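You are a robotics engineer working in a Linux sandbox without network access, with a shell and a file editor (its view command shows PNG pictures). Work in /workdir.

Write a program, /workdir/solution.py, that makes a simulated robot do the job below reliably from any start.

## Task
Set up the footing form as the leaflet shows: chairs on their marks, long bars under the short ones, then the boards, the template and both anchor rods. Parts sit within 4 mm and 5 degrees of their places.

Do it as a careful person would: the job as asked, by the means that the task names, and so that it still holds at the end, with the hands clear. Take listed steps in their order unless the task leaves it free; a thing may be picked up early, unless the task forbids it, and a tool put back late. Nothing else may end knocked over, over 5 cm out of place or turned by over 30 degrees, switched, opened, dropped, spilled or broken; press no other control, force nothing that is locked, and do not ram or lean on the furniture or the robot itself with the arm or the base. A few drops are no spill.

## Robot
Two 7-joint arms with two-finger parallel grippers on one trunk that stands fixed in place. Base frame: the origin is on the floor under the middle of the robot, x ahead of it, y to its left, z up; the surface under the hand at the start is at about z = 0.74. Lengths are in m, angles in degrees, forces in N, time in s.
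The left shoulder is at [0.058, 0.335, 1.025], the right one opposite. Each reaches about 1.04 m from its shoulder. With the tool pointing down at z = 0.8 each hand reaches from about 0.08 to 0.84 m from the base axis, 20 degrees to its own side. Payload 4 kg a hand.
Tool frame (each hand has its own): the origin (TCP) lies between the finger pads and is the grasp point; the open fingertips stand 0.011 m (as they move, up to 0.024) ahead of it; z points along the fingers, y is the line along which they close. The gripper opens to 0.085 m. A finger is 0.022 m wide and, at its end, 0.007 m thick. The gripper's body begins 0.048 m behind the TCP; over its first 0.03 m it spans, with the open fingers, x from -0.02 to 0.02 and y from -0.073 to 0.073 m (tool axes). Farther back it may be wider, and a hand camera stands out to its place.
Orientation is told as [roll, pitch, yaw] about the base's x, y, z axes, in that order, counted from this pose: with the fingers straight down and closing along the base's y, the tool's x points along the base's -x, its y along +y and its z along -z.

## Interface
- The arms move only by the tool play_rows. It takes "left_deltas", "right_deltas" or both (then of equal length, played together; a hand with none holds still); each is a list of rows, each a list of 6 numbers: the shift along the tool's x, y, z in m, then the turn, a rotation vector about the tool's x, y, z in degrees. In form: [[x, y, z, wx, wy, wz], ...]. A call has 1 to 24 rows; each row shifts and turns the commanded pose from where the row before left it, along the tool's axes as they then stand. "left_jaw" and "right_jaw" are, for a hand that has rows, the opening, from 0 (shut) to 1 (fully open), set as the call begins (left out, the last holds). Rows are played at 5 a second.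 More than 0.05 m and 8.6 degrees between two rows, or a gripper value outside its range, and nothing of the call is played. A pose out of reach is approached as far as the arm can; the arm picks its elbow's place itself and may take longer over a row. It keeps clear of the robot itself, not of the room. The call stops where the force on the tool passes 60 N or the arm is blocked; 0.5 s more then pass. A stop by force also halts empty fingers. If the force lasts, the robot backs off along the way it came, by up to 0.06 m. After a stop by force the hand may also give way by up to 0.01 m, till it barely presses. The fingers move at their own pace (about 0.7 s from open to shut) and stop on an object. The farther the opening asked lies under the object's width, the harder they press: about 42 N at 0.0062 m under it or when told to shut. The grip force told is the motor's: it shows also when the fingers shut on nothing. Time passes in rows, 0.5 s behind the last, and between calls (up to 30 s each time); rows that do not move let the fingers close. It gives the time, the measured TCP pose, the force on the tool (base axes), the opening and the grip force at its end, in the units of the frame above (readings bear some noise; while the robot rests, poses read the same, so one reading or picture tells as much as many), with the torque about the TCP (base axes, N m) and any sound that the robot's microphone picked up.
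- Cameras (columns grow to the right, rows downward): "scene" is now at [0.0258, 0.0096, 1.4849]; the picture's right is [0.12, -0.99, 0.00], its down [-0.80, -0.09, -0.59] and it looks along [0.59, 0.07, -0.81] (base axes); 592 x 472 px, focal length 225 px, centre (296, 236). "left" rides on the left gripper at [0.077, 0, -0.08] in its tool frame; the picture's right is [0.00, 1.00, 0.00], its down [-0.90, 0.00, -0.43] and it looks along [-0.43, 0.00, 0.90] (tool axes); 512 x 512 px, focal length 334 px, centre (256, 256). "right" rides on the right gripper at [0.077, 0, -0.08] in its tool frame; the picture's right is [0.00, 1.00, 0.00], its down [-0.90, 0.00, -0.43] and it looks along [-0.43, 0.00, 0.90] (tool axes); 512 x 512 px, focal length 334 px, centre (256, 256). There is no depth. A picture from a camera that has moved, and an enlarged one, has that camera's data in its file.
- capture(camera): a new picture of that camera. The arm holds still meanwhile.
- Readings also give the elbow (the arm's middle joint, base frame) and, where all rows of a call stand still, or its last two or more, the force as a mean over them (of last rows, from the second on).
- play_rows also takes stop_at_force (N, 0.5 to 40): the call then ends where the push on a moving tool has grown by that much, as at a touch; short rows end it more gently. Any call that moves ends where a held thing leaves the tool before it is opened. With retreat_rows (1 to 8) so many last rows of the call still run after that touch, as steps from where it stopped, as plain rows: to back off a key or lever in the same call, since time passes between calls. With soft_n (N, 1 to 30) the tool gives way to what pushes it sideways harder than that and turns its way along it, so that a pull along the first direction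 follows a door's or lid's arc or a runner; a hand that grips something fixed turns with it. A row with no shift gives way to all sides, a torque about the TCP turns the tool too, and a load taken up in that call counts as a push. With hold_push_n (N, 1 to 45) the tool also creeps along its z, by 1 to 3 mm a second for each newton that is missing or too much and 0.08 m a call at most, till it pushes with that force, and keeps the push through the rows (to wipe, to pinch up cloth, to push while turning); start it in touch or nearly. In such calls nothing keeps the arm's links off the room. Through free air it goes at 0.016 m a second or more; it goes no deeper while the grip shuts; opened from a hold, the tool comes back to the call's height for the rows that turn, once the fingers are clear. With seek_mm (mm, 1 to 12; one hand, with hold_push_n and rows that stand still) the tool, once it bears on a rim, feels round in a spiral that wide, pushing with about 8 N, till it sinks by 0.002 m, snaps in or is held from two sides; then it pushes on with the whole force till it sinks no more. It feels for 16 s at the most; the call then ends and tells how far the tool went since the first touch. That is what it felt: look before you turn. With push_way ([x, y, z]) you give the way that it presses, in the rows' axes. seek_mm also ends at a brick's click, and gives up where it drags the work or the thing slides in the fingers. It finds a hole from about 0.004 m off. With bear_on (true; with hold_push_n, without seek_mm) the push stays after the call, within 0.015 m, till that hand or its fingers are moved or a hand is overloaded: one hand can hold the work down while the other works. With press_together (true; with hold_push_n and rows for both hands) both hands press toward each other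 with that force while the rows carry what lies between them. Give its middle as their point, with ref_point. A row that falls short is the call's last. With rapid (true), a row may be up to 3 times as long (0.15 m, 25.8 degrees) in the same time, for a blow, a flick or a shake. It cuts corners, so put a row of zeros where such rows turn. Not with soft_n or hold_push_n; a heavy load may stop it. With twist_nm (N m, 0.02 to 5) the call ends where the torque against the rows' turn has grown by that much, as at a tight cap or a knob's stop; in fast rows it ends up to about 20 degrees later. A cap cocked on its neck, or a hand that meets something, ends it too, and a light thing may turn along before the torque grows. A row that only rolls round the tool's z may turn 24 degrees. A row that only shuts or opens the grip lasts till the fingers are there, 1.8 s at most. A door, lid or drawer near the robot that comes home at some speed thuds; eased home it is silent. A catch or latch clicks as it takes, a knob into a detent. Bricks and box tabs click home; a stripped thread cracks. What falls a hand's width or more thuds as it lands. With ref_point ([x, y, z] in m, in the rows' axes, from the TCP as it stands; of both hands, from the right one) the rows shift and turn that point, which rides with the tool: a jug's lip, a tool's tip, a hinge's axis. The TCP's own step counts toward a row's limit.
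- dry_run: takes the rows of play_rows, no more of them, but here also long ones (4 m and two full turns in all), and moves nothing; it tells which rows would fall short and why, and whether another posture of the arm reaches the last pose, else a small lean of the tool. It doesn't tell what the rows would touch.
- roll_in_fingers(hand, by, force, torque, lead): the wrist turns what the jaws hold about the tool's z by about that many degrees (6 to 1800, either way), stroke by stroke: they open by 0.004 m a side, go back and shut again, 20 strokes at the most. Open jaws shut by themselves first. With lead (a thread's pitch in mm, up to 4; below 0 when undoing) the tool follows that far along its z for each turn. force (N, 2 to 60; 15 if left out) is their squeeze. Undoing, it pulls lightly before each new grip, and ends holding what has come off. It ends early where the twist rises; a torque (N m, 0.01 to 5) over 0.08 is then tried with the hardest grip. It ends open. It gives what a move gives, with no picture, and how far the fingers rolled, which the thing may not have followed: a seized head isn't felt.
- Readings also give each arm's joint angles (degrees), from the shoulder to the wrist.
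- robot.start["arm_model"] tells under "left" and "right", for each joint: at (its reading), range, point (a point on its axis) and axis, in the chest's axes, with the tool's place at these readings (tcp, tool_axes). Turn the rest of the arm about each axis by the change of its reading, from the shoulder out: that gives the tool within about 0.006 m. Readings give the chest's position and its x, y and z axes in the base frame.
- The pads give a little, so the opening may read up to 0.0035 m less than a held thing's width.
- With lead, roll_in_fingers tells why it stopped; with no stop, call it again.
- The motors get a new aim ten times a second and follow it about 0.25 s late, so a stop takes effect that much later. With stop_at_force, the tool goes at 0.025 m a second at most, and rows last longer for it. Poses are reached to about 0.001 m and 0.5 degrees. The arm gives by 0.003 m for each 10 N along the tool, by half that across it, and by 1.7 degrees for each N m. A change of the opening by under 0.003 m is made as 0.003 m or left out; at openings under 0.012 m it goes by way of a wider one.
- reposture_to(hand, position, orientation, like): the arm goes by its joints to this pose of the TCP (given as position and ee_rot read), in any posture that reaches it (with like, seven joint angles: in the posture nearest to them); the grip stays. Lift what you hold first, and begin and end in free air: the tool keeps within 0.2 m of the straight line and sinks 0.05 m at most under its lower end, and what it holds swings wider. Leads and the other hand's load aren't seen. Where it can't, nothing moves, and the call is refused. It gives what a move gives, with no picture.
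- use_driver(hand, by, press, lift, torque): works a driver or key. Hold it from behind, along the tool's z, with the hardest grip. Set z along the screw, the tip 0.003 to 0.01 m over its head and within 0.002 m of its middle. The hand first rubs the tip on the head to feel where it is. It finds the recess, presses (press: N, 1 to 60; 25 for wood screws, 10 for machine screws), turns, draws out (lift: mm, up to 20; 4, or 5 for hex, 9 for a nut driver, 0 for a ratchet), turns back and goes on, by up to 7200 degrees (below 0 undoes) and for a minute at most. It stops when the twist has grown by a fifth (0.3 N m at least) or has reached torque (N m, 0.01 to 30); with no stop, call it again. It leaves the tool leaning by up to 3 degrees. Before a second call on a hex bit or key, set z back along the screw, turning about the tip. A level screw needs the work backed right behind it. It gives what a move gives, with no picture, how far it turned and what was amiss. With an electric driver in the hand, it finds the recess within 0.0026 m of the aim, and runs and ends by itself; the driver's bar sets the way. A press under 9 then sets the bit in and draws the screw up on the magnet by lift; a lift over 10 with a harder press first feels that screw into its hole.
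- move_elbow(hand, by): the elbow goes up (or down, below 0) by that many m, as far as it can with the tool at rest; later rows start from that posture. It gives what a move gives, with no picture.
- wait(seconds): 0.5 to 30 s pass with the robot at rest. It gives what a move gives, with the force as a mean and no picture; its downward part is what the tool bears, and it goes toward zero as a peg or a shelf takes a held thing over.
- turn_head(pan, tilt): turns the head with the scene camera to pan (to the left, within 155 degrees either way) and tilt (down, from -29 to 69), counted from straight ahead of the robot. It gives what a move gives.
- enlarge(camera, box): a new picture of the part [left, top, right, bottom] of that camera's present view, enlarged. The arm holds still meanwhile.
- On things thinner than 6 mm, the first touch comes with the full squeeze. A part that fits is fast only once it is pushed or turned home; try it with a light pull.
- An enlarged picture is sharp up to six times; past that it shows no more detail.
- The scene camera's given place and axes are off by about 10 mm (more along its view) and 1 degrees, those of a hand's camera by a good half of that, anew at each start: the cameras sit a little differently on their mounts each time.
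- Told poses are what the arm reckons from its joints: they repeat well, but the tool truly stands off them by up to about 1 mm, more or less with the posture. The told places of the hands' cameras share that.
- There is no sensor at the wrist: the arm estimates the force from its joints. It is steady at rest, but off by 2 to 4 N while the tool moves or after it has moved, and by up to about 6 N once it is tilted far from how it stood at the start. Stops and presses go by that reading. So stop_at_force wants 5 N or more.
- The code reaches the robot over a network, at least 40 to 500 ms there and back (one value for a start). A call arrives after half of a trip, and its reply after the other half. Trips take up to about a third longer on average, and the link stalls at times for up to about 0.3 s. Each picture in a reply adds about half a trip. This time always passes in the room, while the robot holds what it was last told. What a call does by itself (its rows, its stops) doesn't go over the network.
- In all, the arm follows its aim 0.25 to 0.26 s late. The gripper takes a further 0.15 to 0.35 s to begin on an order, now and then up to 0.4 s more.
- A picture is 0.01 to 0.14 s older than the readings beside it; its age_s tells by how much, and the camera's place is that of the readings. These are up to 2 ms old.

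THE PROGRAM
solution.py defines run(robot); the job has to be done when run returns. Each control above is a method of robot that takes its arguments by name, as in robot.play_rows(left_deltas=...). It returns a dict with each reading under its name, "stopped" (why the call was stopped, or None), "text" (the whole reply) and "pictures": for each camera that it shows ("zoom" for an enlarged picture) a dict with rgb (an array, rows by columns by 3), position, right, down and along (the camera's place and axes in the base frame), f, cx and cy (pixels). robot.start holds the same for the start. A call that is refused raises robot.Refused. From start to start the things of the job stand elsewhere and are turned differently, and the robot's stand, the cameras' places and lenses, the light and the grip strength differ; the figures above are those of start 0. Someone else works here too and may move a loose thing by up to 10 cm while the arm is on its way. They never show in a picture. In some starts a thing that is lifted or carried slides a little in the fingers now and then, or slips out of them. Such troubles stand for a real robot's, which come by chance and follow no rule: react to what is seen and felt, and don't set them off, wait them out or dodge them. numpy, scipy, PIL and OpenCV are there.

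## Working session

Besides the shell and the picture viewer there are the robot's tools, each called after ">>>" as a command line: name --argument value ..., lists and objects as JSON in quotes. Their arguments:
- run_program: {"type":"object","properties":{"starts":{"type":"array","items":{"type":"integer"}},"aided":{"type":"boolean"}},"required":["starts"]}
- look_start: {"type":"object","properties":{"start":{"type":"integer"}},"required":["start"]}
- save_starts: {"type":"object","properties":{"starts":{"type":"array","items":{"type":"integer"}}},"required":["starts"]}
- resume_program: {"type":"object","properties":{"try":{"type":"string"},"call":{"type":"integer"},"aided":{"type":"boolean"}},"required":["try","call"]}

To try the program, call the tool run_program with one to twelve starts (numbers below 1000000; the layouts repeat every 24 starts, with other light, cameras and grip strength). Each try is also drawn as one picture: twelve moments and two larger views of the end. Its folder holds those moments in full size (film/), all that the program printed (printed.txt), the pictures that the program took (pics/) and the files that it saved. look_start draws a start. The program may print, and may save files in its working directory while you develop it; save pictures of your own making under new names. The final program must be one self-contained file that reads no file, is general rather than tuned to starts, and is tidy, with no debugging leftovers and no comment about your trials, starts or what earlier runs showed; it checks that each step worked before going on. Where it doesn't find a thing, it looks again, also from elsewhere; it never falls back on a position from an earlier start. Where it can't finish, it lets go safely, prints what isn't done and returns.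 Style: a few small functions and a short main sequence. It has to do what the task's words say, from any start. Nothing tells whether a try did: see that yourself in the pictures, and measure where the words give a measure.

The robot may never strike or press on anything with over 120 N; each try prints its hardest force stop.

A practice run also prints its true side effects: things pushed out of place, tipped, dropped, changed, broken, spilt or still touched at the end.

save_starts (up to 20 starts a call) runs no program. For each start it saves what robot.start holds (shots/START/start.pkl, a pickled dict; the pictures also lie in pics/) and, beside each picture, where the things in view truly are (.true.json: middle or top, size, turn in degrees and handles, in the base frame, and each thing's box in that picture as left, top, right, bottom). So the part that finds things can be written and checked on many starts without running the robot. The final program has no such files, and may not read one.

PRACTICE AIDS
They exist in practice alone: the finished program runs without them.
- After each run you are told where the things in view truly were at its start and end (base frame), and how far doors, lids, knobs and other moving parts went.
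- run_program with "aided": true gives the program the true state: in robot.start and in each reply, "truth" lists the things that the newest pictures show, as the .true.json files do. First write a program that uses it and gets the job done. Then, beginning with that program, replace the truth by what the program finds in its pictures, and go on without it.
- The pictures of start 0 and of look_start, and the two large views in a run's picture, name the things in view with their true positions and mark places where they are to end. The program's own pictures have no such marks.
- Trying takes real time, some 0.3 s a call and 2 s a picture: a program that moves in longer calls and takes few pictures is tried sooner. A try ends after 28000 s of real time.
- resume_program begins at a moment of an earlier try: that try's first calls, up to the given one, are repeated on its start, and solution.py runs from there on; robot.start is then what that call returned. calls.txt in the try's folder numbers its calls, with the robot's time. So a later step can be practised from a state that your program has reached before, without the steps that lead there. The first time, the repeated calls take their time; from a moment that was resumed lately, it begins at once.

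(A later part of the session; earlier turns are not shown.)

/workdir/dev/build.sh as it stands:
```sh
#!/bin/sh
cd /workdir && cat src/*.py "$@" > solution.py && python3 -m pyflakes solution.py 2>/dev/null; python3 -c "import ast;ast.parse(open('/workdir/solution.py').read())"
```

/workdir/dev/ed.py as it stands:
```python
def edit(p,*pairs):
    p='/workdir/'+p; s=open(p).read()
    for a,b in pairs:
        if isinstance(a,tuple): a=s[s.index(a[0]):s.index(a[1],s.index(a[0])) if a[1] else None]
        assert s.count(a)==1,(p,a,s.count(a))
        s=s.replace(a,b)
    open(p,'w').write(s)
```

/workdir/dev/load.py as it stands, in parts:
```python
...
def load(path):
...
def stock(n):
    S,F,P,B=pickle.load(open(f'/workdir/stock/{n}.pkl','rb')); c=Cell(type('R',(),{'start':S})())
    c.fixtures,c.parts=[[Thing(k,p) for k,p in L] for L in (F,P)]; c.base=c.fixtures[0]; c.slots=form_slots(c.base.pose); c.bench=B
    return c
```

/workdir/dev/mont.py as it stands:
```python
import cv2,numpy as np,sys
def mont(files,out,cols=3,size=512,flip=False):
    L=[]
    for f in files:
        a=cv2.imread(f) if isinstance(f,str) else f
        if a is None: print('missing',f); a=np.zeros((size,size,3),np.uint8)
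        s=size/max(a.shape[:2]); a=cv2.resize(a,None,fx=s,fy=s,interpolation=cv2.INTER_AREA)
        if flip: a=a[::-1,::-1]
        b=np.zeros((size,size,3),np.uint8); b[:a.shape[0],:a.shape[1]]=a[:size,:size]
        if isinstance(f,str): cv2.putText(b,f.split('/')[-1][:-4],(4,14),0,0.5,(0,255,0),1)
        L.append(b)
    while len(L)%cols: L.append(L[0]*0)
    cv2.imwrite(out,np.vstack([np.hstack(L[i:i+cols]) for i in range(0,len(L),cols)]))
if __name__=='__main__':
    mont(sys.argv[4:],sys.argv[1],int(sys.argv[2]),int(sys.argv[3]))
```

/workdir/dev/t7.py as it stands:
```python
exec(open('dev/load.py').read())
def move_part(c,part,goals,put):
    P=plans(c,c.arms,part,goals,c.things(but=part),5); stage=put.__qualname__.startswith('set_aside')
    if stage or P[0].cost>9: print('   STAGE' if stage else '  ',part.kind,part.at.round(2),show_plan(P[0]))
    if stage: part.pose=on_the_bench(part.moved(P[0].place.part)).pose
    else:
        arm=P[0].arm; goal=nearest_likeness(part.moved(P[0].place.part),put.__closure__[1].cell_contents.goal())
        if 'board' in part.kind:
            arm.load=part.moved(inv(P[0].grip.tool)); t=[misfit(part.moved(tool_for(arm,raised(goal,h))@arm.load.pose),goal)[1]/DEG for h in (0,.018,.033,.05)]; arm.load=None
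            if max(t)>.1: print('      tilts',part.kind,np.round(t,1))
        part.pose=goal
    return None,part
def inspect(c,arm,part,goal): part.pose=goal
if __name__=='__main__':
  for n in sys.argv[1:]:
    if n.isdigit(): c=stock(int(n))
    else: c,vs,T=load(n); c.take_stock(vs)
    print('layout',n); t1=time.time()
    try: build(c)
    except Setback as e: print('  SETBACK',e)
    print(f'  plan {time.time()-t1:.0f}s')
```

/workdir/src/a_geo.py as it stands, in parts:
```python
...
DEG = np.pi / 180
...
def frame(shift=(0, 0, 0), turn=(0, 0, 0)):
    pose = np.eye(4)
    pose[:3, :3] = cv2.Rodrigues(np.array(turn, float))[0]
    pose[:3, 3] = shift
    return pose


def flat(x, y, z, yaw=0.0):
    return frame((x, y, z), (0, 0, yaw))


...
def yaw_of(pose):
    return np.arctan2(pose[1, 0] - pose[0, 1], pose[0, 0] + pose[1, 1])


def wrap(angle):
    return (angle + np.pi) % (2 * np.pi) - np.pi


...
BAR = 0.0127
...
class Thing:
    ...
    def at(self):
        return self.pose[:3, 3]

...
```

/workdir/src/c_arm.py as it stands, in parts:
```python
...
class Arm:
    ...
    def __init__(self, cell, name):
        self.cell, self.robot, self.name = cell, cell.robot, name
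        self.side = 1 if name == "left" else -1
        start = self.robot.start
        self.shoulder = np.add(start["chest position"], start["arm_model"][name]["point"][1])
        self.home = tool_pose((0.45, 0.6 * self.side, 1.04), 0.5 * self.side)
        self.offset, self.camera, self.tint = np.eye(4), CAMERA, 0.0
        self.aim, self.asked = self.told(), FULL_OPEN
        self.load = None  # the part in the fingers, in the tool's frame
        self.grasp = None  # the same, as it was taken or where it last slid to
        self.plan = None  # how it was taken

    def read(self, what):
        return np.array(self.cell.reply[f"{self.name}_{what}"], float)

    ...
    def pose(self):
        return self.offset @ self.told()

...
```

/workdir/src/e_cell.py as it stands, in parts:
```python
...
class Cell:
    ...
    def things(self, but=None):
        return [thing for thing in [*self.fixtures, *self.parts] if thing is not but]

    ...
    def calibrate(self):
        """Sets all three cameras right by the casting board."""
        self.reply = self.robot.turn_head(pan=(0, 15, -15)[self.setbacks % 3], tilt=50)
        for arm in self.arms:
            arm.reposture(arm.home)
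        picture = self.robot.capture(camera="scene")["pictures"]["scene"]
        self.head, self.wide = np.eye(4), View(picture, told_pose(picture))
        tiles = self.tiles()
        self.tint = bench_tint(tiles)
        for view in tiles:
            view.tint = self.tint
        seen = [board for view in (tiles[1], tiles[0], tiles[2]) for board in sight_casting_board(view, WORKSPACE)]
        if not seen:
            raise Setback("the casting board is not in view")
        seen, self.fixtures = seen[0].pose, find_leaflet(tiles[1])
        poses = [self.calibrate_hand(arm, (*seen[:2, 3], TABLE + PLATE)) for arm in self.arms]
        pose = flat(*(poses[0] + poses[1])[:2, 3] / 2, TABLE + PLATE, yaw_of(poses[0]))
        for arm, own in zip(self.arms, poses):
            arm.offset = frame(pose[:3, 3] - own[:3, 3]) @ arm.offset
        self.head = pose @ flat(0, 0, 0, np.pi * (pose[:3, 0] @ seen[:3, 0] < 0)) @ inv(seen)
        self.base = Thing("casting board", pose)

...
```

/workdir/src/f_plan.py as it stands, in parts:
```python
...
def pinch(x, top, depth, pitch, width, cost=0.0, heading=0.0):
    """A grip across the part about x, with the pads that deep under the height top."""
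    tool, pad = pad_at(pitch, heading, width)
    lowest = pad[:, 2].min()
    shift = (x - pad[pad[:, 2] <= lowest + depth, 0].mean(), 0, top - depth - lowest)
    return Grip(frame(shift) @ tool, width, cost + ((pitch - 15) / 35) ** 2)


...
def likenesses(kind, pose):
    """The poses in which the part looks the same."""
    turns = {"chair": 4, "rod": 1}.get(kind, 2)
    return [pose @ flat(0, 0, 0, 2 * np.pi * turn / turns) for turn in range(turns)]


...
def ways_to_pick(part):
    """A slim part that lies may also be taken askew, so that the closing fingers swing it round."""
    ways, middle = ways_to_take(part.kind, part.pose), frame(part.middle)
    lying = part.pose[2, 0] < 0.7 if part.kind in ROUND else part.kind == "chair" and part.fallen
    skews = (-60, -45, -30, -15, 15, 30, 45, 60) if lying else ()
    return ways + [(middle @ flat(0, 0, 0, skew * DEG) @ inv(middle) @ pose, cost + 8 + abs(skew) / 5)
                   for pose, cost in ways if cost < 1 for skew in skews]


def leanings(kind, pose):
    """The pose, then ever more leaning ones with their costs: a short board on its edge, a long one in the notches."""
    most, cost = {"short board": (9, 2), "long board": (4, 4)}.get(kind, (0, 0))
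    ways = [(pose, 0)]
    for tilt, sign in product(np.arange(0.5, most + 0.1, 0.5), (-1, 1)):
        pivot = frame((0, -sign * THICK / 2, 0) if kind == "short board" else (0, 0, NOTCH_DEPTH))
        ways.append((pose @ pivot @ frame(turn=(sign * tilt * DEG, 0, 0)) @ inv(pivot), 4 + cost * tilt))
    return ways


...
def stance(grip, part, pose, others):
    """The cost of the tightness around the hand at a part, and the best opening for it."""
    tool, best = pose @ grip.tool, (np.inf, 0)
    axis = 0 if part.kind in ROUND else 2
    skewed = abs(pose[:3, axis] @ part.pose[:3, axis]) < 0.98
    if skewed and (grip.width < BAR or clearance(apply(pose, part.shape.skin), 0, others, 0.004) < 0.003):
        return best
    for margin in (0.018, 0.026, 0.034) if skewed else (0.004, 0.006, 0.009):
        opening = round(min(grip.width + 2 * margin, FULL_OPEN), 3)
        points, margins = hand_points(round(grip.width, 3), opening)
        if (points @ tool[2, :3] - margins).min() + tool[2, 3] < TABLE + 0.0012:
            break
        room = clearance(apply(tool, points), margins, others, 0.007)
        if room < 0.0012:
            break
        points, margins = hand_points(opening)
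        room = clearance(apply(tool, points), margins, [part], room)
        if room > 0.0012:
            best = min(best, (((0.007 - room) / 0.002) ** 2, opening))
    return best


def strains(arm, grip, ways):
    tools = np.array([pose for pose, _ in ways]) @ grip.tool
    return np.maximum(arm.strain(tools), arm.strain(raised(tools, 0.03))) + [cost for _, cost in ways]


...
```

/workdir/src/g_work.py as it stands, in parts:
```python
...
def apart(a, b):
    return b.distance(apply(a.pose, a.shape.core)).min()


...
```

```bash
cd /workdir && cat > /tmp/e5.py <<'EOF'
exec(open('dev/ed.py').read())
edit('src/c_arm.py',
('''        start = self.robot.start
        self.shoulder = np.add(start["chest position"], start["arm_model"][name]["point"][1])
''','''        self.shoulder = np.add(self.robot.start["chest position"], (0.058, 0.335 * self.side, 0))
'''))
edit('src/f_plan.py',('"short board": (9, 2)','"short board": (10, 2)'))
edit('src/e_cell.py',('''            arm.offset = frame(pose[:3, 3] - own[:3, 3]) @ arm.offset
''','''            arm.offset = frame(pose[:3, 3] - own[:3, 3]) @ arm.offset
            arm.shoulder += pose[:3, 3] - own[:3, 3]
'''))
EOF
python3 /tmp/e5.py; grep -n -A14 "FILL short bar" runs/015_start75/log.txt | cut -c1-200 | head -70; echo; grep -n -A12 "FILL short bar" runs/015_start82/log.txt | cut -c1-200 | head -60
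```

```text
63:[584s c384] FILL short bar [ 0.645 -0.118  0.801]
64-[592s c388]   look short bar [ 0.8 -1.   0.3] dy-0.1 s0.90/92 100/53 84/86 90/35 #27
65-[592s c389]  plan short bar [ 0.739 -0.584  0.746] r 1.0 g[-1. 22.] [c0.0 lean15 tw-3 L0.647 o31] [c0.0 lean15 tw-19 L0.559 o31]
66-[608s c401]   track short bar [ 0.3 -0.3 -0.6] dy0.0 s0.83/133 fits 1 inhand [-1.8 -0.7 -0. ] [ 0.1  0.1 -0.1] open 0.0129 #28
67-[612s c403]   let go at [ 0.6467 -0.1174  0.8004] F [-0.2 -0.1  2.9]
68-[621s c411]   inspect short bar [-0.4 -0.2 -0.3] dy0.1 s0.73/184 off [-0.7 -0.4 -0. ] [-0. -0. -0.] others 82 82 86 74 93 84 #29
69:[621s c411] FILL short bar [0.637 0.031 0.801]
70-[627s c415]   look short bar [ 0.8 -0.5  0.3] dy0.4 s0.71/92  #30
71-[627s c416]  plan short bar [ 0.923 -0.523  0.746] r 20.4 g[-9. 20.] [c18.4 lean45 tw43 L0.707 o65] [c0.3 lean45 tw-42 L0.500 o31]
72-[636s c421]    play failed right None [0.0096 0.0103] [-18.1  78.5  19.2  34.4 -68.2  46.9  76.8] [-1.   2.4  7.6]
73-[636s c421]   let go at [ 0.9228 -0.5235  0.7463] F [-1.   2.4  7.6]
74-[639s c423]    play failed right None [0.0092 0.0091] [-17.7  74.9  20.2  34.7 -65.7  49.5  73.1] [0.  1.  0.4]
75-[641s c424] SETBACK in pick_up the fingers did not close on the short bar ['short bar [ 0.8 -0.5  0.3] dy0.4 s0.71/92', 'short bar [ 0.8 -0.5  0.3] dy0.4 s0.71/92'] #31
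76-[700s c475] stock 15 4 [] 96 89 90 93 99 80 0 0 0 0 81 0 0 0 100
77:[700s c475] FILL short bar [0.637 0.031 0.801]
78-[712s c479]   look short bar [-0.3 -2.2  0.3] dy0.2 s0.85/73  #32
79-[712s c480]  plan short bar [ 0.924 -0.524  0.746] r 17.9 g[ 3. 18.] [c15.0 lean55 tw45 L0.698 o65] [c0.1 lean55 tw-44 L0.484 o31]
80-[722s c485]    play failed right stopped in row 2 (right hand): the held thing left the tool; the commanded pose is now the measured one [0.0103 0.0201] [-20.5  80.5  14.1  38.1 -84.1  44.1  96.4] 
81-[722s c485]   let go at [ 0.9237 -0.5242  0.7463] F [-2.2  1.1  2.1]
82-[726s c488] SETBACK in pick_up the fingers did not close on the short bar ['short bar [-0.3 -2.2  0.3] dy0.2 s0.85/73', 'short bar [-0.3 -2.2  0.3] dy0.2 s0.85/73'] #33
83-[778s c534] stock 15 4 [] 96 89 90 93 99 80 0 0 0 0 81 0 0 0 100
84:[778s c534] FILL short bar [0.637 0.031 0.801]
85-[791s c538]   look short bar [ 1.  -0.8  0.3] dy-0.4 s0.65/92  #34
86-[791s c539]  plan short bar [ 0.936 -0.531  0.746] r 18.8 g[-21.  22.] [c16.8 lean35 tw32 L0.727 o65] [c0.0 lean35 tw-40 L0.524 o31]
87-[800s c543]    play failed right None [0.0097 0.0158] [-14.7  81.1  31.2  22.3 -58.1  53.5  50.1] [-3.1  2.7  8.3]
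88-[800s c543]   let go at [ 0.936  -0.5308  0.7463] F [-3.1  2.7  8.3]
89-[804s c545]    play failed right None [0.0098 0.0135] [-15.2  78.8  32.   19.5 -55.9  58.1  46.3] [-0.7  0.  -0.1]
90-[806s c546] SETBACK in pick_up the fingers did not close on the short bar ['short bar [ 1.  -0.8  0.3] dy-0.4 s0.65/92', 'short bar [ 1.  -0.8  0.3] dy-0.4 s0.65/92'] #35
91-[858s c596] stock 15 4 [] 96 89 90 93 99 80 0 0 0 0 81 0 0 0 0
92:[858s c596] FILL short bar [0.637 0.031 0.801]
93-[868s c600]   look short bar [-0.1  0.2  0.3] dy0.0 s0.90/92  #36
94-[868s c601]  plan short bar [ 0.933 -0.525  0.746] r 16.4 g[-24.  20.] [c12.0 lean45 tw40 L0.699 o49] [c2.2 lean45 tw-43 L0.489 o31]
95-[885s c612]   track short bar [-0.2  0.4 -7.2] dy-0.2 s0.74/82 fits 17 inhand [-8.5 -0.9  6.2] [ 2.1  5.7 -1.8] open 0.0129 #37
96-[888s c615]   track short bar [-0.3  0.9 -7.5] dy-1.0 s0.72/90 fits 2 inhand [-8.1 -0.6  6.3] [ 2.   5.7 -1.8] open 0.0129 #38
97-[892s c617]   let go at [0.6375 0.0329 0.7989] F [ 0.   2.1 -0.3]
98-[901s c625]   inspect short bar [ 0.   0.  -0.3] dy0.1 s0.78/184 off [-0.5 -0.7 -0. ] [ 0. -0.  0.] others 75 86 85 92 89 85 70 #39
99-[901s c625] FILL short board [ 0.649 -0.18   0.752]
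100-[927s c633]   look short board [-0.1 -0.2  0.3] dy0.0 s0.90/159 96/153 82/240 94/24 #40
101-[927s c634]  plan short board [0.682 0.184 0.74 ] l 1.4 g[-29.  87.] [c0.0 lean25 tw21 L0.495 o37] [c0.6 lean25 tw54 L0.683 o37]
102-[941s c645]   track short board [-0.   0.2 -0.2] dy0.2 s0.77/236 fits 2 inhand [ 0.3 -0.5  0.2] [-0.2 -0.  -0.1] open 0.0187 #41
103-[946s c649]   let go at [ 0.6495 -0.1796  0.7519] F [ 0.6  0.7 -1.1]
104-[955s c657]   inspect short board [0.1 0.3 0.4] dy-0.0 s0.84/524 off [-0.2 -0.  -0. ] [ 0.  -0.  -0.1] others 84 82 85 88 78 77 73 53 #42
105-[955s c657] FILL short board [0.634 0.093 0.752]
106-[960s c661]   look short board [ 0.5 -0.5  0.3] dy0.1 s0.84/169 89/263 97/95 #43

43:[435s c264] FILL short bar [ 0.683 -0.078  0.801]
44-[442s c268]   look short bar [-0.1  0.4 -1.1] dy-0.3 s0.97/92 0/0 90/267 100/35 #24
45-[442s c269]  plan short bar [ 0.602 -0.296  0.758] r 0.0 g[-4. 17.] [c0.0 lean15 tw-6 L0.467 o31] [c0.0 lean15 tw-24 L0.606 o31]
46-[457s c280]   track short bar [ 0.4  0.5 -1.1] dy-0.1 s0.82/125 fits 1 inhand [ 1.  -0.1 -0.8] [-0.  -0.1  0.1] open 0.0123 #25
47-[462s c282]   let go at [ 0.6831 -0.0776  0.8005] F [-1.4  0.8  1.1]
48-[471s c290]   inspect short bar [-0.4 -0.1 -0.3] dy-0.1 s0.76/184 off [ 0.2  0.2 -0. ] [-0.  -0.  -0.1] others 84 80 93 75 94 83 #26
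49:[471s c290] FILL short bar [0.681 0.072 0.801]
50-[480s c294]   look short bar [ 0.9 -0.7  0.3] dy-0.4 s0.86/92 100/62 90/70 #27
51-[480s c295]  plan short bar [ 0.866 -0.451  0.746] r 14.3 g[-6. 22.] [c12.9 lean35 tw61 L0.713 o49] [c0.0 lean35 tw-42 L0.599 o31]
52-[493s c302]    play failed right stopped in row 1 (right hand): the held thing left the tool; the commanded pose is now the measured one [0.0015 0.0025] [-20.9  75.   -3.1  29.9 -32.   61.3  74.5] 
53-[493s c302] SETBACK in pick_up the short bar did not come up ['rod block [ 0.81  -0.296  0.76 ] y90 s1.00', 'rod [ 0.2 -0.2  0.1] dy1.3 s0.90/70'] #28
54-[563s c351] stock 15 4 [] 97 96 97 92 94 87 82 0 0 0 0 0 0 0 100
55:[563s c351] FILL short bar [0.681 0.072 0.801]
56-[577s c355]   look short bar [ 0.3 -1.4  0.3] dy0.1 s0.88/78 100/82 85/86 #29
57-[577s c356]  plan short bar [ 0.865 -0.453  0.746] r 3.0 g[-9. 20.] [c1.2 lean45 tw66 L0.700 o31] [c0.1 lean45 tw-45 L0.565 o31]
58-[596s c368]   track short bar [-0.7  0.2 -0.3] dy0.3 s0.89/68 fits 1 inhand [ 1.2 -1.   0.2] [ 0.2  0.2 -0.1] open 0.0127 #30
59-[601s c370]   let go at [0.6816 0.0722 0.8004] F [1.3 0.7 3.3]
60-[612s c378]   inspect short bar [-0.1  0.7 -0.3] dy-0.1 s0.82/163 off [-0.5  0.3 -0. ] [ 0. -0.  0.] others 68 95 85 93 87 82 78 #31
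61-[612s c378] FILL short board [ 0.684 -0.139  0.752]
62-[612s c378] ASIDE rod
63-[624s c382]   look rod [ 0.9 -0.2  0.1] dy0.6 s0.84/135 0/0 #32
64-[624s c383]  plan rod [ 0.878 -0.153  0.756] r 9.9 g[-17.  22.] [c5.6 lean26 tw80 L0.720 o31] [c1.2 lean18 tw-10 L0.610 o31]
65-[646s c394]   look bar rest [ 0.602 -0.315  0.751] y89 s0.00 93/117 #33
66-[649s c395]   let go at [ 0.7201 -0.4911  0.7559] F [-0.1 -0.3 -0.1]
67-[655s c398] not filled short board
```

```bash
cd /workdir && cat > /tmp/t.py <<'EOF'
exec(open('dev/load.py').read())
for n in (3,10):
    c=stock(n); arm=c.arms[0]
    p=max([t for t in c.parts if t.kind=='short bar'],key=lambda t:t.at[0]); o=c.things(but=p)
    r=p.at-arm.shoulder; print(n,p.at.round(3),'dist',norm(r[:2]).round(3),'angle to radial',round(wrap(yaw_of(p.pose)-np.arctan2(r[1],r[0]))/DEG),[(t.kind,round(apart(p,t),3)) for t in o if apart(p,t)<0.08])
    mid=frame(p.middle)
    for x in (0,-0.035,-0.06):
      for depth in (0.009,0.0046):
        out=[]
        for pitch in (25,35,45,55,65,72):
            g=pinch(x,0,depth,pitch,BAR); best=None
            for skew in range(0,61,5):
                for sg,same,roll in product((-1,1),likenesses(p.kind,p.pose),(0,-5,5,-10,10,-15,15,-20,20)):
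                    pose=mid@flat(0,0,0,sg*skew*DEG)@inv(mid)@same@frame(turn=(roll*DEG,0,0))
                    if strains(arm,g,[(pose,0)])[0]<np.inf and stance(g,p,pose,o)[0]<np.inf: best=(skew,roll); break
                if best: break
            out.append((pitch,best))
        print('  ',x,depth,out)
EOF
python3 /tmp/t.py
```

```text
3 [ 0.923 -0.521  0.746] dist 0.884 angle to radial 78 [('chair', np.float64(0.058))]
   0 0.009 [(25, None), (35, None), (45, None), (55, None), (65, None), (72, None)]
   0 0.0046 [(25, None), (35, None), (45, None), (55, (60, 0)), (65, None), (72, None)]
   -0.035 0.009 [(25, None), (35, None), (45, None), (55, None), (65, None), (72, None)]
   -0.035 0.0046 [(25, None), (35, None), (45, (55, 0)), (55, None), (65, None), (72, None)]
   -0.06 0.009 [(25, None), (35, None), (45, None), (55, None), (65, None), (72, None)]
   -0.06 0.0046 [(25, None), (35, (60, 0)), (45, (55, 0)), (55, None), (65, None), (72, None)]
10 [ 0.865 -0.452  0.746] dist 0.816 angle to radial 65 [('rod block', np.float64(0.068)), ('chair', np.float64(0.026)), ('rod', np.float64(0.045))]
   0 0.009 [(25, None), (35, None), (45, None), (55, None), (65, None), (72, None)]
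   0 0.0046 [(25, (45, 0)), (35, (10, 0)), (45, None), (55, None), (65, None), (72, None)]
   -0.035 0.009 [(25, None), (35, None), (45, None), (55, None), (65, None), (72, None)]
   -0.035 0.0046 [(25, (15, 0)), (35, None), (45, None), (55, None), (65, None), (72, None)]
   -0.06 0.009 [(25, None), (35, None), (45, None), (55, None), (65, None), (72, None)]
   -0.06 0.0046 [(25, None), (35, None), (45, None), (55, None), (65, None), (72, None)]
```

```bash
cd /workdir && sed -i "s/o=c.things(but=p)/o=[t for t in c.things(but=p) if t.kind not in ('chair','long bar')]/" /tmp/t.py && python3 /tmp/t.py
```

```text
3 [ 0.923 -0.521  0.746] dist 0.884 angle to radial 78 []
   0 0.009 [(25, None), (35, None), (45, None), (55, None), (65, None), (72, None)]
   0 0.0046 [(25, None), (35, (50, 0)), (45, (40, 0)), (55, (35, 0)), (65, (35, 0)), (72, None)]
   -0.035 0.009 [(25, None), (35, None), (45, None), (55, None), (65, None), (72, None)]
   -0.035 0.0046 [(25, (60, 0)), (35, (55, 0)), (45, (35, 0)), (55, (30, 0)), (65, (30, 0)), (72, None)]
   -0.06 0.009 [(25, None), (35, None), (45, None), (55, None), (65, None), (72, None)]
   -0.06 0.0046 [(25, (45, 0)), (35, (40, 0)), (45, (35, 0)), (55, (35, 0)), (65, (35, 0)), (72, None)]
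10 [ 0.865 -0.452  0.746] dist 0.816 angle to radial 65 [('rod block', np.float64(0.068)), ('rod', np.float64(0.045))]
   0 0.009 [(25, None), (35, None), (45, None), (55, None), (65, None), (72, None)]
   0 0.0046 [(25, (20, 0)), (35, (10, 0)), (45, (5, 0)), (55, (5, 0)), (65, (5, 0)), (72, None)]
   -0.035 0.009 [(25, None), (35, None), (45, None), (55, None), (65, None), (72, None)]
   -0.035 0.0046 [(25, (15, 0)), (35, (5, 0)), (45, (5, 0)), (55, (5, 0)), (65, (5, 0)), (72, None)]
   -0.06 0.009 [(25, None), (35, None), (45, None), (55, None), (65, None), (72, None)]
   -0.06 0.0046 [(25, (15, 0)), (35, (5, 0)), (45, (5, 0)), (55, (5, 0)), (65, (5, 0)), (72, None)]
```

```bash
cd /workdir && cat > /tmp/e6.py <<'EOF'
exec(open('dev/ed.py').read())
edit('src/f_plan.py',
('skews = (-60, -45, -30, -15, 15, 30, 45, 60) if lying else ()','skews = [sign * skew for skew in (7, 15, 22, 30, 37, 45, 60) for sign in (-1, 1) if lying]'),
('cost + 8 + abs(skew) / 5)','cost + 6 + abs(skew) / 3)'),
('@ part.pose[:3, axis]) < 0.98','@ part.pose[:3, axis]) < 0.995'),
('for margin in (0.018, 0.026, 0.034) if skewed','for margin in (0.012, 0.018, 0.026, 0.034) if skewed'))
EOF
python3 /tmp/e6.py; dev/par.sh dev/t7.py 3 10 | cut -c1-170; dev/build.sh dev/common.py dev/tail.py; rm -rf src_v4; cp -r src src_v4
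```

```text
layout 3
   short bar [ 0.92 -0.52  0.75] r 23.2 g[-9. 20.] [c21.4 lean45 tw53 L0.729 o49] [c0.1 lean45 tw-41 L0.497 o31]
  plan 14s
layout 10
   short bar [ 0.87 -0.45  0.75] r 12.9 g[-9. 20.] [c11.0 lean45 tw74 L0.722 o37] [c0.1 lean45 tw-45 L0.565 o31]
   STAGE rod [ 0.79 -0.42  0.76] r 6.7 g[-20.  16.] [c0.7 lean12 tw-15 L0.662 o31] [c3.8 lean7 tw-101 L0.672 o31]
   STAGE rod [ 0.88 -0.15  0.76] r 9.9 g[-14.  22.] [c5.3 lean33 tw86 L0.715 o31] [c1.2 lean28 tw26 L0.640 o31]
   long board [0.71 0.32 0.74] l 23.0 g[-34.  95.] [c4.9 lean45 tw2 L0.400 o27] [c15.6 lean45 tw-83 L0.729 o37]
      tilts long board [1.5 2.  2.  2.5]
  plan 60s
```

>>> run_program --starts '[110,106,109,99]' --aided true

```text
start 110: the program ran to its end; ended at 957 s after 528 calls; force stops 0; side effects: none; picture: runs/018_start110/film.png
truly, at the start (base frame, m): casting board middle [0.695, -0.023, 0.753], turned 180.0 degrees; bar chair middle [0.715, -0.548, 0.77], turned 102.0 degrees; bar chair middle [0.65, -0.479, 0.77], turned -97.0 degrees; bar chair middle [0.832, -0.463, 0.77], turned 1.0 degrees; bar chair middle [0.666, -0.612, 0.77], turned 98.0 degrees; long rebar middle [0.603, -0.271, 0.759], turned 8.0 degrees; long rebar middle [0.615, -0.354, 0.759], turned 8.0 degrees; short rebar middle [0.609, -0.312, 0.759], turned 8.0 degrees; short rebar middle [0.542, -0.539, 0.746], turned -45.0 degrees; short form board middle [0.733, 0.168, 0.792], turned 1.0 degrees; short form board middle [0.713, 0.234, 0.792], turned 3.0 degrees; long form board middle [0.68, 0.28, 0.784], turned 0.0 degrees; long form board middle [0.714, 0.328, 0.784], turned -3.0 degrees; anchor template middle [0.71, 0.424, 0.749], turned 11.0 degrees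; anchor rod middle [0.74, -0.4, 0.753], turned -178.0 degrees; anchor rod middle [0.888, -0.348, 0.753], turned 146.0 degrees
truly, at the end (base frame, m): casting board middle [0.695, -0.023, 0.753], turned 180.0 degrees; bar chair middle [0.769, -0.074, 0.782], turned 89.0 degrees; bar chair middle [0.62, 0.029, 0.782], turned -90.0 degrees; bar chair middle [0.77, 0.028, 0.782], turned 0.0 degrees; bar chair middle [0.62, -0.072, 0.782], turned 90.0 degrees; long rebar middle [0.694, -0.073, 0.788], turned -1.0 degrees; long rebar middle [0.698, 0.028, 0.788], turned 0.0 degrees; short rebar middle [0.769, -0.024, 0.801], turned 90.0 degrees; short rebar middle [0.62, -0.023, 0.801], turned 90.0 degrees; short form board middle [0.831, -0.024, 0.804], turned 89.0 degrees; short form board middle [0.558, -0.022, 0.804], turned -91.0 degrees; long form board middle [0.696, 0.088, 0.796], turned 0.0 degrees; long form board middle [0.693, -0.134, 0.796], turned 0.0 degrees; anchor template middle [0.695, -0.022, 0.85], turned 0.0 degrees; anchor rod middle [0.66, -0.022, 0.837], turned 40.0 degrees; anchor rod middle [0.731, -0.022, 0.837], turned 174.0 degrees
The form is set up.
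filled 15 setbacks 0 real 895s cpu 114s

start 106: the program ran to its end; ended at 1311 s after 769 calls; force stops 0; side effects: none; picture: runs/018_start106/film.png
truly, at the start (base frame, m): casting board middle [0.682, -0.003, 0.753], turned -89.0 degrees; bar chair middle [0.707, -0.57, 0.77], turned 159.0 degrees; bar chair middle [0.602, -0.455, 0.77], turned -118.0 degrees; bar chair middle [0.699, -0.472, 0.77], turned -115.0 degrees; bar chair middle [0.772, -0.492, 0.77], turned -54.0 degrees; long rebar middle [0.603, -0.253, 0.759], turned -1.0 degrees; long rebar middle [0.601, -0.337, 0.759], turned -1.0 degrees; short rebar middle [0.602, -0.295, 0.759], turned -1.0 degrees; short rebar middle [0.865, -0.45, 0.746], turned 57.0 degrees; short form board middle [0.699, 0.237, 0.792], turned -2.0 degrees; short form board middle [0.69, 0.28, 0.792], turned 0.0 degrees; long form board middle [0.708, 0.324, 0.784], turned 0.0 degrees; long form board middle [0.692, 0.376, 0.784], turned 2.0 degrees; anchor template middle [0.704, 0.457, 0.749], turned 5.0 degrees; anchor rod middle [0.768, -0.407, 0.753], turned 64.0 degrees; anchor rod middle [0.88, -0.131, 0.753], turned -7.0 degrees
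truly, at the end (base frame, m): casting board middle [0.682, -0.003, 0.753], turned -89.0 degrees; bar chair middle [0.731, -0.077, 0.782], turned -179.0 degrees; bar chair middle [0.632, -0.079, 0.782], turned -89.0 degrees; bar chair middle [0.73, 0.074, 0.782], turned -89.0 degrees; bar chair middle [0.631, 0.073, 0.782], turned 1.0 degrees; long rebar middle [0.632, -0.003, 0.788], turned 91.0 degrees; long rebar middle [0.731, -0.001, 0.788], turned 91.0 degrees; short rebar middle [0.684, -0.077, 0.801], turned 1.0 degrees; short rebar middle [0.682, 0.072, 0.801], turned 1.0 degrees; short form board middle [0.68, 0.134, 0.804], turned 1.0 degrees; short form board middle [0.683, -0.14, 0.804], turned 1.0 degrees; long form board middle [0.57, -0.004, 0.796], turned -89.0 degrees; long form board middle [0.792, -0.002, 0.796], turned -89.0 degrees; anchor template middle [0.681, -0.003, 0.85], turned -89.0 degrees; anchor rod middle [0.68, 0.032, 0.837], turned 35.0 degrees; anchor rod middle [0.681, -0.038, 0.837], turned 29.0 degrees
Looking again: the long bar did not come up
Looking again: there is no way to move the long bar
Looking again: the left arm did not get there
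The form is set up.
filled 15 setbacks 3 real 1182s cpu 171s

start 109: the program ran to its end; ended at 1039 s after 636 calls; force stops 0; side effects: none; picture: runs/018_start109/film.png
truly, at the start (base frame, m): casting board middle [0.627, 0.042, 0.753], turned -89.0 degrees; bar chair middle [0.466, -0.36, 0.77], turned 62.0 degrees; bar chair middle [0.746, -0.352, 0.77], turned 68.0 degrees; bar chair middle [0.466, -0.426, 0.77], turned -180.0 degrees; bar chair middle [0.888, -0.316, 0.77], turned -31.0 degrees; long rebar middle [0.585, -0.182, 0.759], turned 0.0 degrees; long rebar middle [0.585, -0.266, 0.759], turned 0.0 degrees; short rebar middle [0.662, -0.467, 0.746], turned -149.0 degrees; short rebar middle [0.585, -0.308, 0.759], turned 0.0 degrees; short form board middle [0.649, 0.276, 0.792], turned -8.0 degrees; short form board middle [0.64, 0.33, 0.792], turned 0.0 degrees; long form board middle [0.675, 0.37, 0.784], turned -2.0 degrees; long form board middle [0.728, 0.432, 0.784], turned -1.0 degrees; anchor template middle [0.664, 0.575, 0.749], turned 25.0 degrees; anchor rod middle [0.532, -0.367, 0.755], turned -41.0 degrees; anchor rod middle [0.83, 0.014, 0.753], turned 175.0 degrees
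truly, at the end (base frame, m): casting board middle [0.627, 0.042, 0.753], turned -89.0 degrees; bar chair middle [0.675, 0.118, 0.782], turned 91.0 degrees; bar chair middle [0.677, -0.032, 0.782], turned 91.0 degrees; bar chair middle [0.577, -0.033, 0.782], turned -179.0 degrees; bar chair middle [0.575, 0.117, 0.782], turned 1.0 degrees; long rebar middle [0.576, 0.042, 0.788], turned 91.0 degrees; long rebar middle [0.676, 0.043, 0.788], turned 91.0 degrees; short rebar middle [0.628, -0.033, 0.801], turned -179.0 degrees; short rebar middle [0.628, 0.118, 0.801], turned 1.0 degrees; short form board middle [0.627, -0.094, 0.804], turned 1.0 degrees; short form board middle [0.624, 0.179, 0.804], turned 1.0 degrees; long form board middle [0.515, 0.042, 0.796], turned -89.0 degrees; long form board middle [0.736, 0.044, 0.796], turned -89.0 degrees; anchor template middle [0.626, 0.042, 0.85], turned -89.0 degrees; anchor rod middle [0.625, 0.078, 0.837], turned -167.0 degrees; anchor rod middle [0.627, 0.007, 0.837], turned 133.0 degrees
Looking again: the fingers met something on the way to the template
The form is set up.
filled 15 setbacks 1 real 934s cpu 105s

start 99: the program ran to its end; ended at 970 s after 575 calls; force stops 0; side effects: none; picture: runs/018_start99/film.png
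truly, at the start (base frame, m): casting board middle [0.641, -0.043, 0.753], turned -87.0 degrees; bar chair middle [0.824, -0.541, 0.77], turned -112.0 degrees; bar chair middle [0.859, -0.339, 0.77], turned 24.0 degrees; bar chair middle [0.478, -0.508, 0.77], turned -110.0 degrees; bar chair middle [0.664, -0.507, 0.77], turned -27.0 degrees; long rebar middle [0.609, -0.279, 0.759], turned -1.0 degrees; long rebar middle [0.445, -0.236, 0.746], turned -90.0 degrees; short rebar middle [0.608, -0.321, 0.759], turned -1.0 degrees; short rebar middle [0.922, -0.523, 0.746], turned -115.0 degrees; short form board middle [0.682, 0.184, 0.792], turned 3.0 degrees; short form board middle [0.743, 0.231, 0.792], turned -3.0 degrees; long form board middle [0.753, 0.284, 0.784], turned 0.0 degrees; long form board middle [0.627, 0.325, 0.784], turned -1.0 degrees; anchor template middle [0.691, 0.495, 0.749], turned 7.0 degrees; anchor rod middle [0.549, -0.522, 0.753], turned -117.0 degrees; anchor rod middle [0.68, -0.432, 0.753], turned 139.0 degrees
truly, at the end (base frame, m): casting board middle [0.641, -0.043, 0.753], turned -87.0 degrees; bar chair middle [0.686, 0.035, 0.782], turned -87.0 degrees; bar chair middle [0.596, -0.12, 0.782], turned 3.0 degrees; bar chair middle [0.587, 0.03, 0.782], turned 3.0 degrees; bar chair middle [0.694, -0.115, 0.782], turned 3.0 degrees; long rebar middle [0.592, -0.046, 0.788], turned 93.0 degrees; long rebar middle [0.691, -0.04, 0.788], turned -87.0 degrees; short rebar middle [0.646, -0.118, 0.801], turned 3.0 degrees; short rebar middle [0.637, 0.033, 0.801], turned -177.0 degrees; short form board middle [0.648, -0.179, 0.804], turned 3.0 degrees; short form board middle [0.632, 0.094, 0.804], turned 3.0 degrees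; long form board middle [0.529, -0.049, 0.796], turned -87.0 degrees; long form board middle [0.751, -0.037, 0.796], turned -87.0 degrees; anchor template middle [0.641, -0.043, 0.85], turned -87.0 degrees; anchor rod middle [0.64, -0.008, 0.837], turned -156.0 degrees; anchor rod middle [0.643, -0.077, 0.837], turned 71.0 degrees
Looking again: the fingers did not close on the short bar
The form is set up.
filled 15 setbacks 1 real 879s cpu 101s
```

```bash
cd /workdir; ls runs/018_start110 | grep -v '^[osm][0-9]' ; cut -c1-190 runs/018_start110/log.txt | sed -n '1,400p' | grep -v "look " | tail -95
```

```text
calls.txt
data0.pkl
film
film.png
log.txt
pics
printed.txt
solution.py
[278s c149]    sink to -2: at -0.2 off [0.  0.5] ang 0.0 [ 0.4 -1.5  1.6] 
[278s c149]   let go at [0.6206 0.0286 0.7518] F [ 0.4 -1.5  1.6]
[288s c157]   inspect chair [0.2 1.5 0. ] dy0.7 s0.95/327 off [-0.2  0.2  0. ] [0.  0.  0.2] others 85 70 #9
[288s c157] FILL chair [ 0.619 -0.072  0.752]
[295s c162]  plan chair [ 0.667 -0.611  0.74 ] r 0.0 g[-2. 46.] [c0.0 lean15 tw36 L0.603 o45] [c0.0 lean15 tw-29 L0.552 o45]
[315s c174]   track chair [-0.1  1.5  0.2] dy-0.6 s0.84/200 fits 1 inhand [-0.1  0.   0. ] [0.4 0.2 0.2] open 0.0268 #11
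[319s c176]    sink to -2: at 0.4 off [0.3 0.2] ang 0.3 [ 0.3 -0.1  1.3] 
[319s c176]   let go at [ 0.6199 -0.0717  0.7523] F [ 0.3 -0.1  1.3]
[328s c183]   inspect chair [-0.2  1.5  0. ] dy-1.7 s0.86/304 off [0.2 0.2 0. ] [-0.  0. -1.] others 92 81 77 #12
[328s c183] FILL long bar [0.696 0.027 0.788]
[336s c188]  plan long bar [ 0.615 -0.354  0.758] r 0.1 g[-4. 17.] [c0.0 lean15 tw12 L0.477 o31] [c0.1 lean15 tw-34 L0.667 o31]
[354s c200]   track long bar [-0.4  0.5  1.1] dy-0.5 s0.94/148 fits 1 inhand [-1.1  1.4  0.5] [-0.1  0.2  0.2] open 0.0123 #14
[360s c202]    sink to -2: at -0.8 off [0.6 0.8] ang 0.1 [ 0.3  0.7 -2.5] 
[360s c202]   let go at [0.6961 0.0283 0.787 ] F [ 0.3  0.7 -2.5]
[369s c209]   inspect long bar [0.5 1.  0. ] dy-0.6 s0.96/232 off [ 1.9  1.5 -0. ] [-0.  0. -0.] others 88 83 97 93 #15
[369s c209] FILL long bar [ 0.694 -0.073  0.788]
[380s c214]  plan long bar [ 0.603 -0.27   0.756] r 5.7 g[-1. 22.] [c4.7 lean25 tw12 L0.485 o21] [c0.0 lean15 tw-26 L0.620 o31]
[398s c225]   track long bar [ 0.   0.8 -0.3] dy0.2 s0.92/159 fits 1 inhand [-1.  -0.   0.2] [-0.1  0.   0.3] open 0.0123 #17
[404s c227]    sink to -2: at -2.5 off [-1.2 -1.1] ang 0.3 [ 0.7  0.4 -0.8] 
[404s c227]   let go at [ 0.6933 -0.0736  0.7852] F [ 0.7  0.4 -0.8]
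[414s c235]   inspect long bar [-0.2  0.3  0. ] dy0.0 s0.91/228 off [-0.3 -0.1 -0. ] [-0.  -0.  -0.1] others 92 86 84 92 84 #18
[414s c235] FILL short bar [ 0.77  -0.023  0.801]
[420s c240]  plan short bar [ 0.609 -0.312  0.757] r 1.9 g[-7. 17.] [c0.1 lean35 tw8 L0.368 o31] [c1.4 lean36 tw82 L0.676 o25]
[438s c251]   track short bar [0.1 0.3 0. ] dy-1.0 s0.81/112 fits 1 inhand [-0.8 -1.8  0.7] [-0.2  0.1  0.3] open 0.0123 #20
[441s c254]   track short bar [ 0.5 -0.1 -0.5] dy-0.5 s0.67/113 fits 19 inhand [ 1.   0.6 -1.7] [-0.3  0.4  0.4] open 0.0123 #21
[446s c257]   track short bar [-0.3  0.3  0.4] dy-0.5 s0.68/113 fits 19 inhand [ 0.9  0.5 -1.4] [-0.3  0.4  0.3] open 0.0123 #22
[454s c259]    sink to -2: at 0.2 off [-0.4  0. ] ang 0.4 [ 0.8  0.5 -2. ] 
[454s c259]   let go at [ 0.7691 -0.0234  0.8007] F [ 0.8  0.5 -2. ]
[464s c266]   inspect short bar [-0.3  0.5 -0.3] dy-0.6 s0.80/178 off [-0.   0.4 -0. ] [ 0. -0.  0.] others 92 92 91 87 82 82 #23
[464s c266] FILL short bar [ 0.62  -0.022  0.801]
[472s c271]  plan short bar [ 0.542 -0.539  0.746] r 1.2 g[-1. 22.] [c0.0 lean15 tw-26 L0.453 o31] [c0.2 lean15 tw67 L0.615 o31]
[492s c283]   track short bar [ 0.3  0.3 -0.6] dy-0.1 s0.95/145 fits 1 inhand [0.6 0.3 0.1] [-0.  -0.   0.1] open 0.0128 #25
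[498s c285]    sink to -2: at 0.4 off [0.4 0.1] ang 0.3 [-0.9  0.2  1.4] 
[498s c285]   let go at [ 0.6207 -0.0217  0.8008] F [-0.9  0.2  1.4]
[508s c292]   inspect short bar [-0.3  1.4 -0.3] dy-0.5 s0.90/177 off [ 0.1  0.3 -0. ] [0. 0. 0.] others 89 86 93 91 91 89 75 #26
[508s c292] FILL short board [ 0.831 -0.024  0.752]
[508s c292] ASIDE rod
[544s c297]  plan rod [ 0.901 -0.327  0.756] r 25.1 g[ 2. 28.] [c8.4 lean31 tw-41 L0.682 o21] [c8.7 lean41 tw53 L0.622 o21]
[567s c309]   let go at [ 0.7715 -0.56    0.7563] F [-0.6  0.6 -1.7]
[572s c312] not filled short board
[572s c312] FILL short board [ 0.831 -0.024  0.752]
[582s c318]  plan short board [0.731 0.169 0.74 ] r 26.5 g[-31.  86.] [c0.3 lean45 tw-49 L0.657 o31] [c24.7 lean46 tw88 L0.729 o37]
[603s c329]   track short board [ 0.4 -0.  -1.6] dy0.0 s0.93/386 fits 1 inhand [-1.8  0.1  3.7] [-0.4 -0.   0. ] open 0.0191 #30
[606s c332]   track short board [ 0.9  0.1 -1.7] dy-0.5 s0.90/364 fits 1 inhand [0.2 0.8 1.9] [-0.5 -0.1 -0.2] open 0.0187 #31
[608s c335]   track short board [ 0.5  0.  -1.1] dy-0.4 s0.88/363 fits 1 inhand [0.1 0.8 1.8] [-0.5 -0.2 -0.2] open 0.0187 #32
[613s c337]    sink to 5: at 5.7 off [-7.8 -0.1] ang 7.8 [ 0.5  1.1 -3.8] 
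[614s c338]    sink to -2: at 0.0 off [-7.1  0.1] ang 8.4 [-1.3  1.7 -2.1] 
[614s c338]   let go at [ 0.832  -0.0241  0.752 ] F [-1.3  1.7 -2.1]
[625s c345]   inspect short board [-0.6 -0.2  0.4] dy-0.7 s0.90/600 off [-0.  0. -0.] [ 0. -0. -0.] others 89 85 80 98 89 85 75 68 #33
[625s c345] FILL short board [ 0.559 -0.021  0.752]
[640s c352]  plan short board [0.712 0.234 0.74 ] l 0.4 g[-3. 87.] [c0.3 lean15 tw14 L0.590 o31] [c0.1 lean15 tw-62 L0.582 o37]
[661s c364]   track short board [ 0.9  1.1 -0.8] dy-0.4 s0.81/388 fits 1 inhand [-1.  -0.7  0.9] [ 0.3 -0.1  0.6] open 0.0187 #35
[664s c367]   track short board [-0.1  1.3 -0.4] dy-0.8 s0.88/391 fits 1 inhand [-1.  -0.7 -0.3] [ 0.2 -0.   0.5] open 0.0187 #36
[669s c369]    sink to 5: at 5.8 off [-0.7 -0.2] ang 0.4 [-1.3  0.6  1.1] 
[671s c370]    sink to -2: at 0.2 off [ 0.  -0.8] ang 0.2 [-1.5  2.   3.5] 
[671s c370]   let go at [ 0.5586 -0.0218  0.7519] F [-1.5  2.   3.5]
[680s c377]   inspect short board [-0.1  1.6  0.4] dy-0.7 s0.92/451 off [-0.6  0.3 -0. ] [ 0. -0. -0.] others 76 93 63 71 85 89 42 81 0 #37
[680s c377] FILL long board [0.696 0.088 0.752]
[688s c382]  plan long board [0.679 0.28  0.74 ] l 0.0 g[-3. 87.] [c0.0 lean15 tw6 L0.551 o37] [c0.0 lean15 tw23 L0.618 o37]
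[704s c393]   track long board [-0.   0.8  0.2] dy-0.6 s0.80/301 fits 1 inhand [ 0.4 -0.4 -0.2] [-0.3 -0.2  0.1] open 0.0187 #39
[714s c396]    sink to 33: at 32.1 off [-0.4  0.2] ang 0.3 [-3.6  0.8  0.9] 
[714s c398]   track long board [-0.4  0.4 -0.2] dy-0.4 s0.88/265 fits 1 inhand [ 0.4 -0.3 -0.1] [-0.2 -0.4 -0. ] open 0.0187 #40
[719s c399]    sink to 5: at 4.7 off [-0.8  0.9] ang 0.5 [-2.5  0.   1. ] 
[721s c400]    sink to -2: at 0.7 off [-0.5  0.3] ang 0.3 [-5.  -0.5  5.2] 
[721s c400]   let go at [0.6955 0.0887 0.7522] F [-5.  -0.5  5.2]
[730s c407]   inspect long board [ 0.2  0.6 -0.9] dy-0.4 s0.92/433 off [0.  0.2 0. ] [ 0.  -0.   0.1] others 88 86 86 77 89 75 49 67 88 93 #41
[730s c407] FILL long board [ 0.694 -0.134  0.752]
[737s c412]  plan long board [0.714 0.329 0.74 ] l 0.9 g[-6. 86.] [c0.1 lean45 tw-4 L0.432 o37] [c0.1 lean45 tw48 L0.623 o37]
[754s c423]   track long board [-0.4  0.4 -0.8] dy0.0 s0.75/148 fits 2 inhand [-0.7 -0.3  0. ] [-0.2  0.1  0.2] open 0.0187 #43
[764s c426]    sink to 33: at 33.3 off [0.  0.3] ang 0.3 [-4.2  1.3 -1.4] 
[764s c428]   track long board [ 0.3  0.7 -0.9] dy-0.0 s0.79/102 fits 2 inhand [-0.   0.2  0. ] [ 0.1  0.1 -0.1] open 0.0187 #44
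[769s c429]    sink to 5: at 5.0 off [0.1 0.1] ang 0.2 [-2.  -0.5 -1.6] 
[771s c430]    sink to -2: at 0.2 off [0.6 0.1] ang 0.1 [-2.4 -0.2  0.5] 
[771s c430]   let go at [ 0.6943 -0.1339  0.7519] F [-2.4 -0.2  0.5]
[780s c437]   inspect long board [-0.2  0.6  0.1] dy-0.8 s0.91/435 off [-0.4  0.3  0. ] [-0.  -0.  -0.1] others 86 86 60 86 66 91 43 65 89 91 79 #45
[780s c437] FILL template [ 0.695 -0.023  0.841]
[787s c442]  plan template [0.71  0.425 0.74 ] l 0.2 g[-5. 28.] [c0.1 lean25 tw4 L0.523 o56] [c0.0 lean25 tw35 L0.627 o56]
[807s c454]   track template [ 0.4  1.1 -0.6] dy-0.3 s0.84/278 fits 1 inhand [-0.4  0.4 -0.4] [-0.1 -0.  -0.2] open 0.0381 #47
[812s c456]    sink to -2: at 0.3 off [0.3 0.1] ang 0.3 [-3.3  1.5  2.2] 
[812s c456]   let go at [ 0.6951 -0.0225  0.841 ] F [-3.3  1.5  2.2]
[821s c463]   inspect template [-0.8  0.6  0. ] dy-0.5 s0.93/526 off [-0.3  0.  -0. ] [-0.   0.   0.1] others 88 89 81 82 88 89 47 51 84 80 89 92 #48
[821s c463] FILL rod [ 0.73  -0.023  0.86 ]
[838s c471]  plan rod [ 0.777 -0.558  0.756] r 1.9 g[42.  9.] [c0.4 lean41 tw-71 L0.640 o31] [c1.5 lean42 tw-105 L0.663 o31]
[858s c482]   track rod [0.1 0.1 0.2] dy-0.7 s0.90/236 fits 1 inhand [-1.7  0.4  0.1] [-0.2  0.2  0.1] open 0.0123 #50
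[869s c485]    sink to -2: at 0.8 off [0.4 1.6] ang 0.2 [-1.8 -0.3  2.5] 
[869s c485]   let go at [ 0.7301 -0.0214  0.8607] F [-1.8 -0.3  2.5]
[882s c493]   inspect rod [-0.5  0.6  0.4] dy-84.7 s0.83/147 off [-0.   0.3 -0.4] [-0. -0.  0.] others 91 89 88 88 78 80 67 50 91 92 85 91 97 #51
[882s c493] FILL rod [ 0.66  -0.022  0.86 ]
[894s c498]  plan rod [ 0.739 -0.378  0.756] r 7.7 g[42.  9.] [c6.8 lean42 tw-109 L0.659 o21] [c0.8 lean42 tw85 L0.669 o31]
[918s c510]   track rod [-0.4 -0.6 -0.6] dy1.0 s0.98/132 fits 1 inhand [-1.6 -0.6  0.6] [-0.  -0.1  0. ] open 0.0123 #53
[921s c513]   track rod [ 0.5 -0.9 -0.2] dy1.5 s0.98/132 fits 1 inhand [-1.8 -0.6  0.8] [ 0.1 -0.2 -0.1] open 0.0123 #54
[932s c516]    sink to -2: at -0.1 off [0.3 0.2] ang 0.1 [ 1.4 -2.   2. ] 
[932s c516]   let go at [ 0.66   -0.022   0.8598] F [ 1.4 -2.   2. ]
[943s c523]   inspect rod [-0.3  1.1  0.4] dy49.4 s0.93/147 off [-0.   0.6 -0. ] [-0. -0.  0.] others 90 89 81 82 88 87 41 67 94 85 91 93 96 92 #55
[957s c528] filled 15 setbacks 0 real 895s cpu 114s
```

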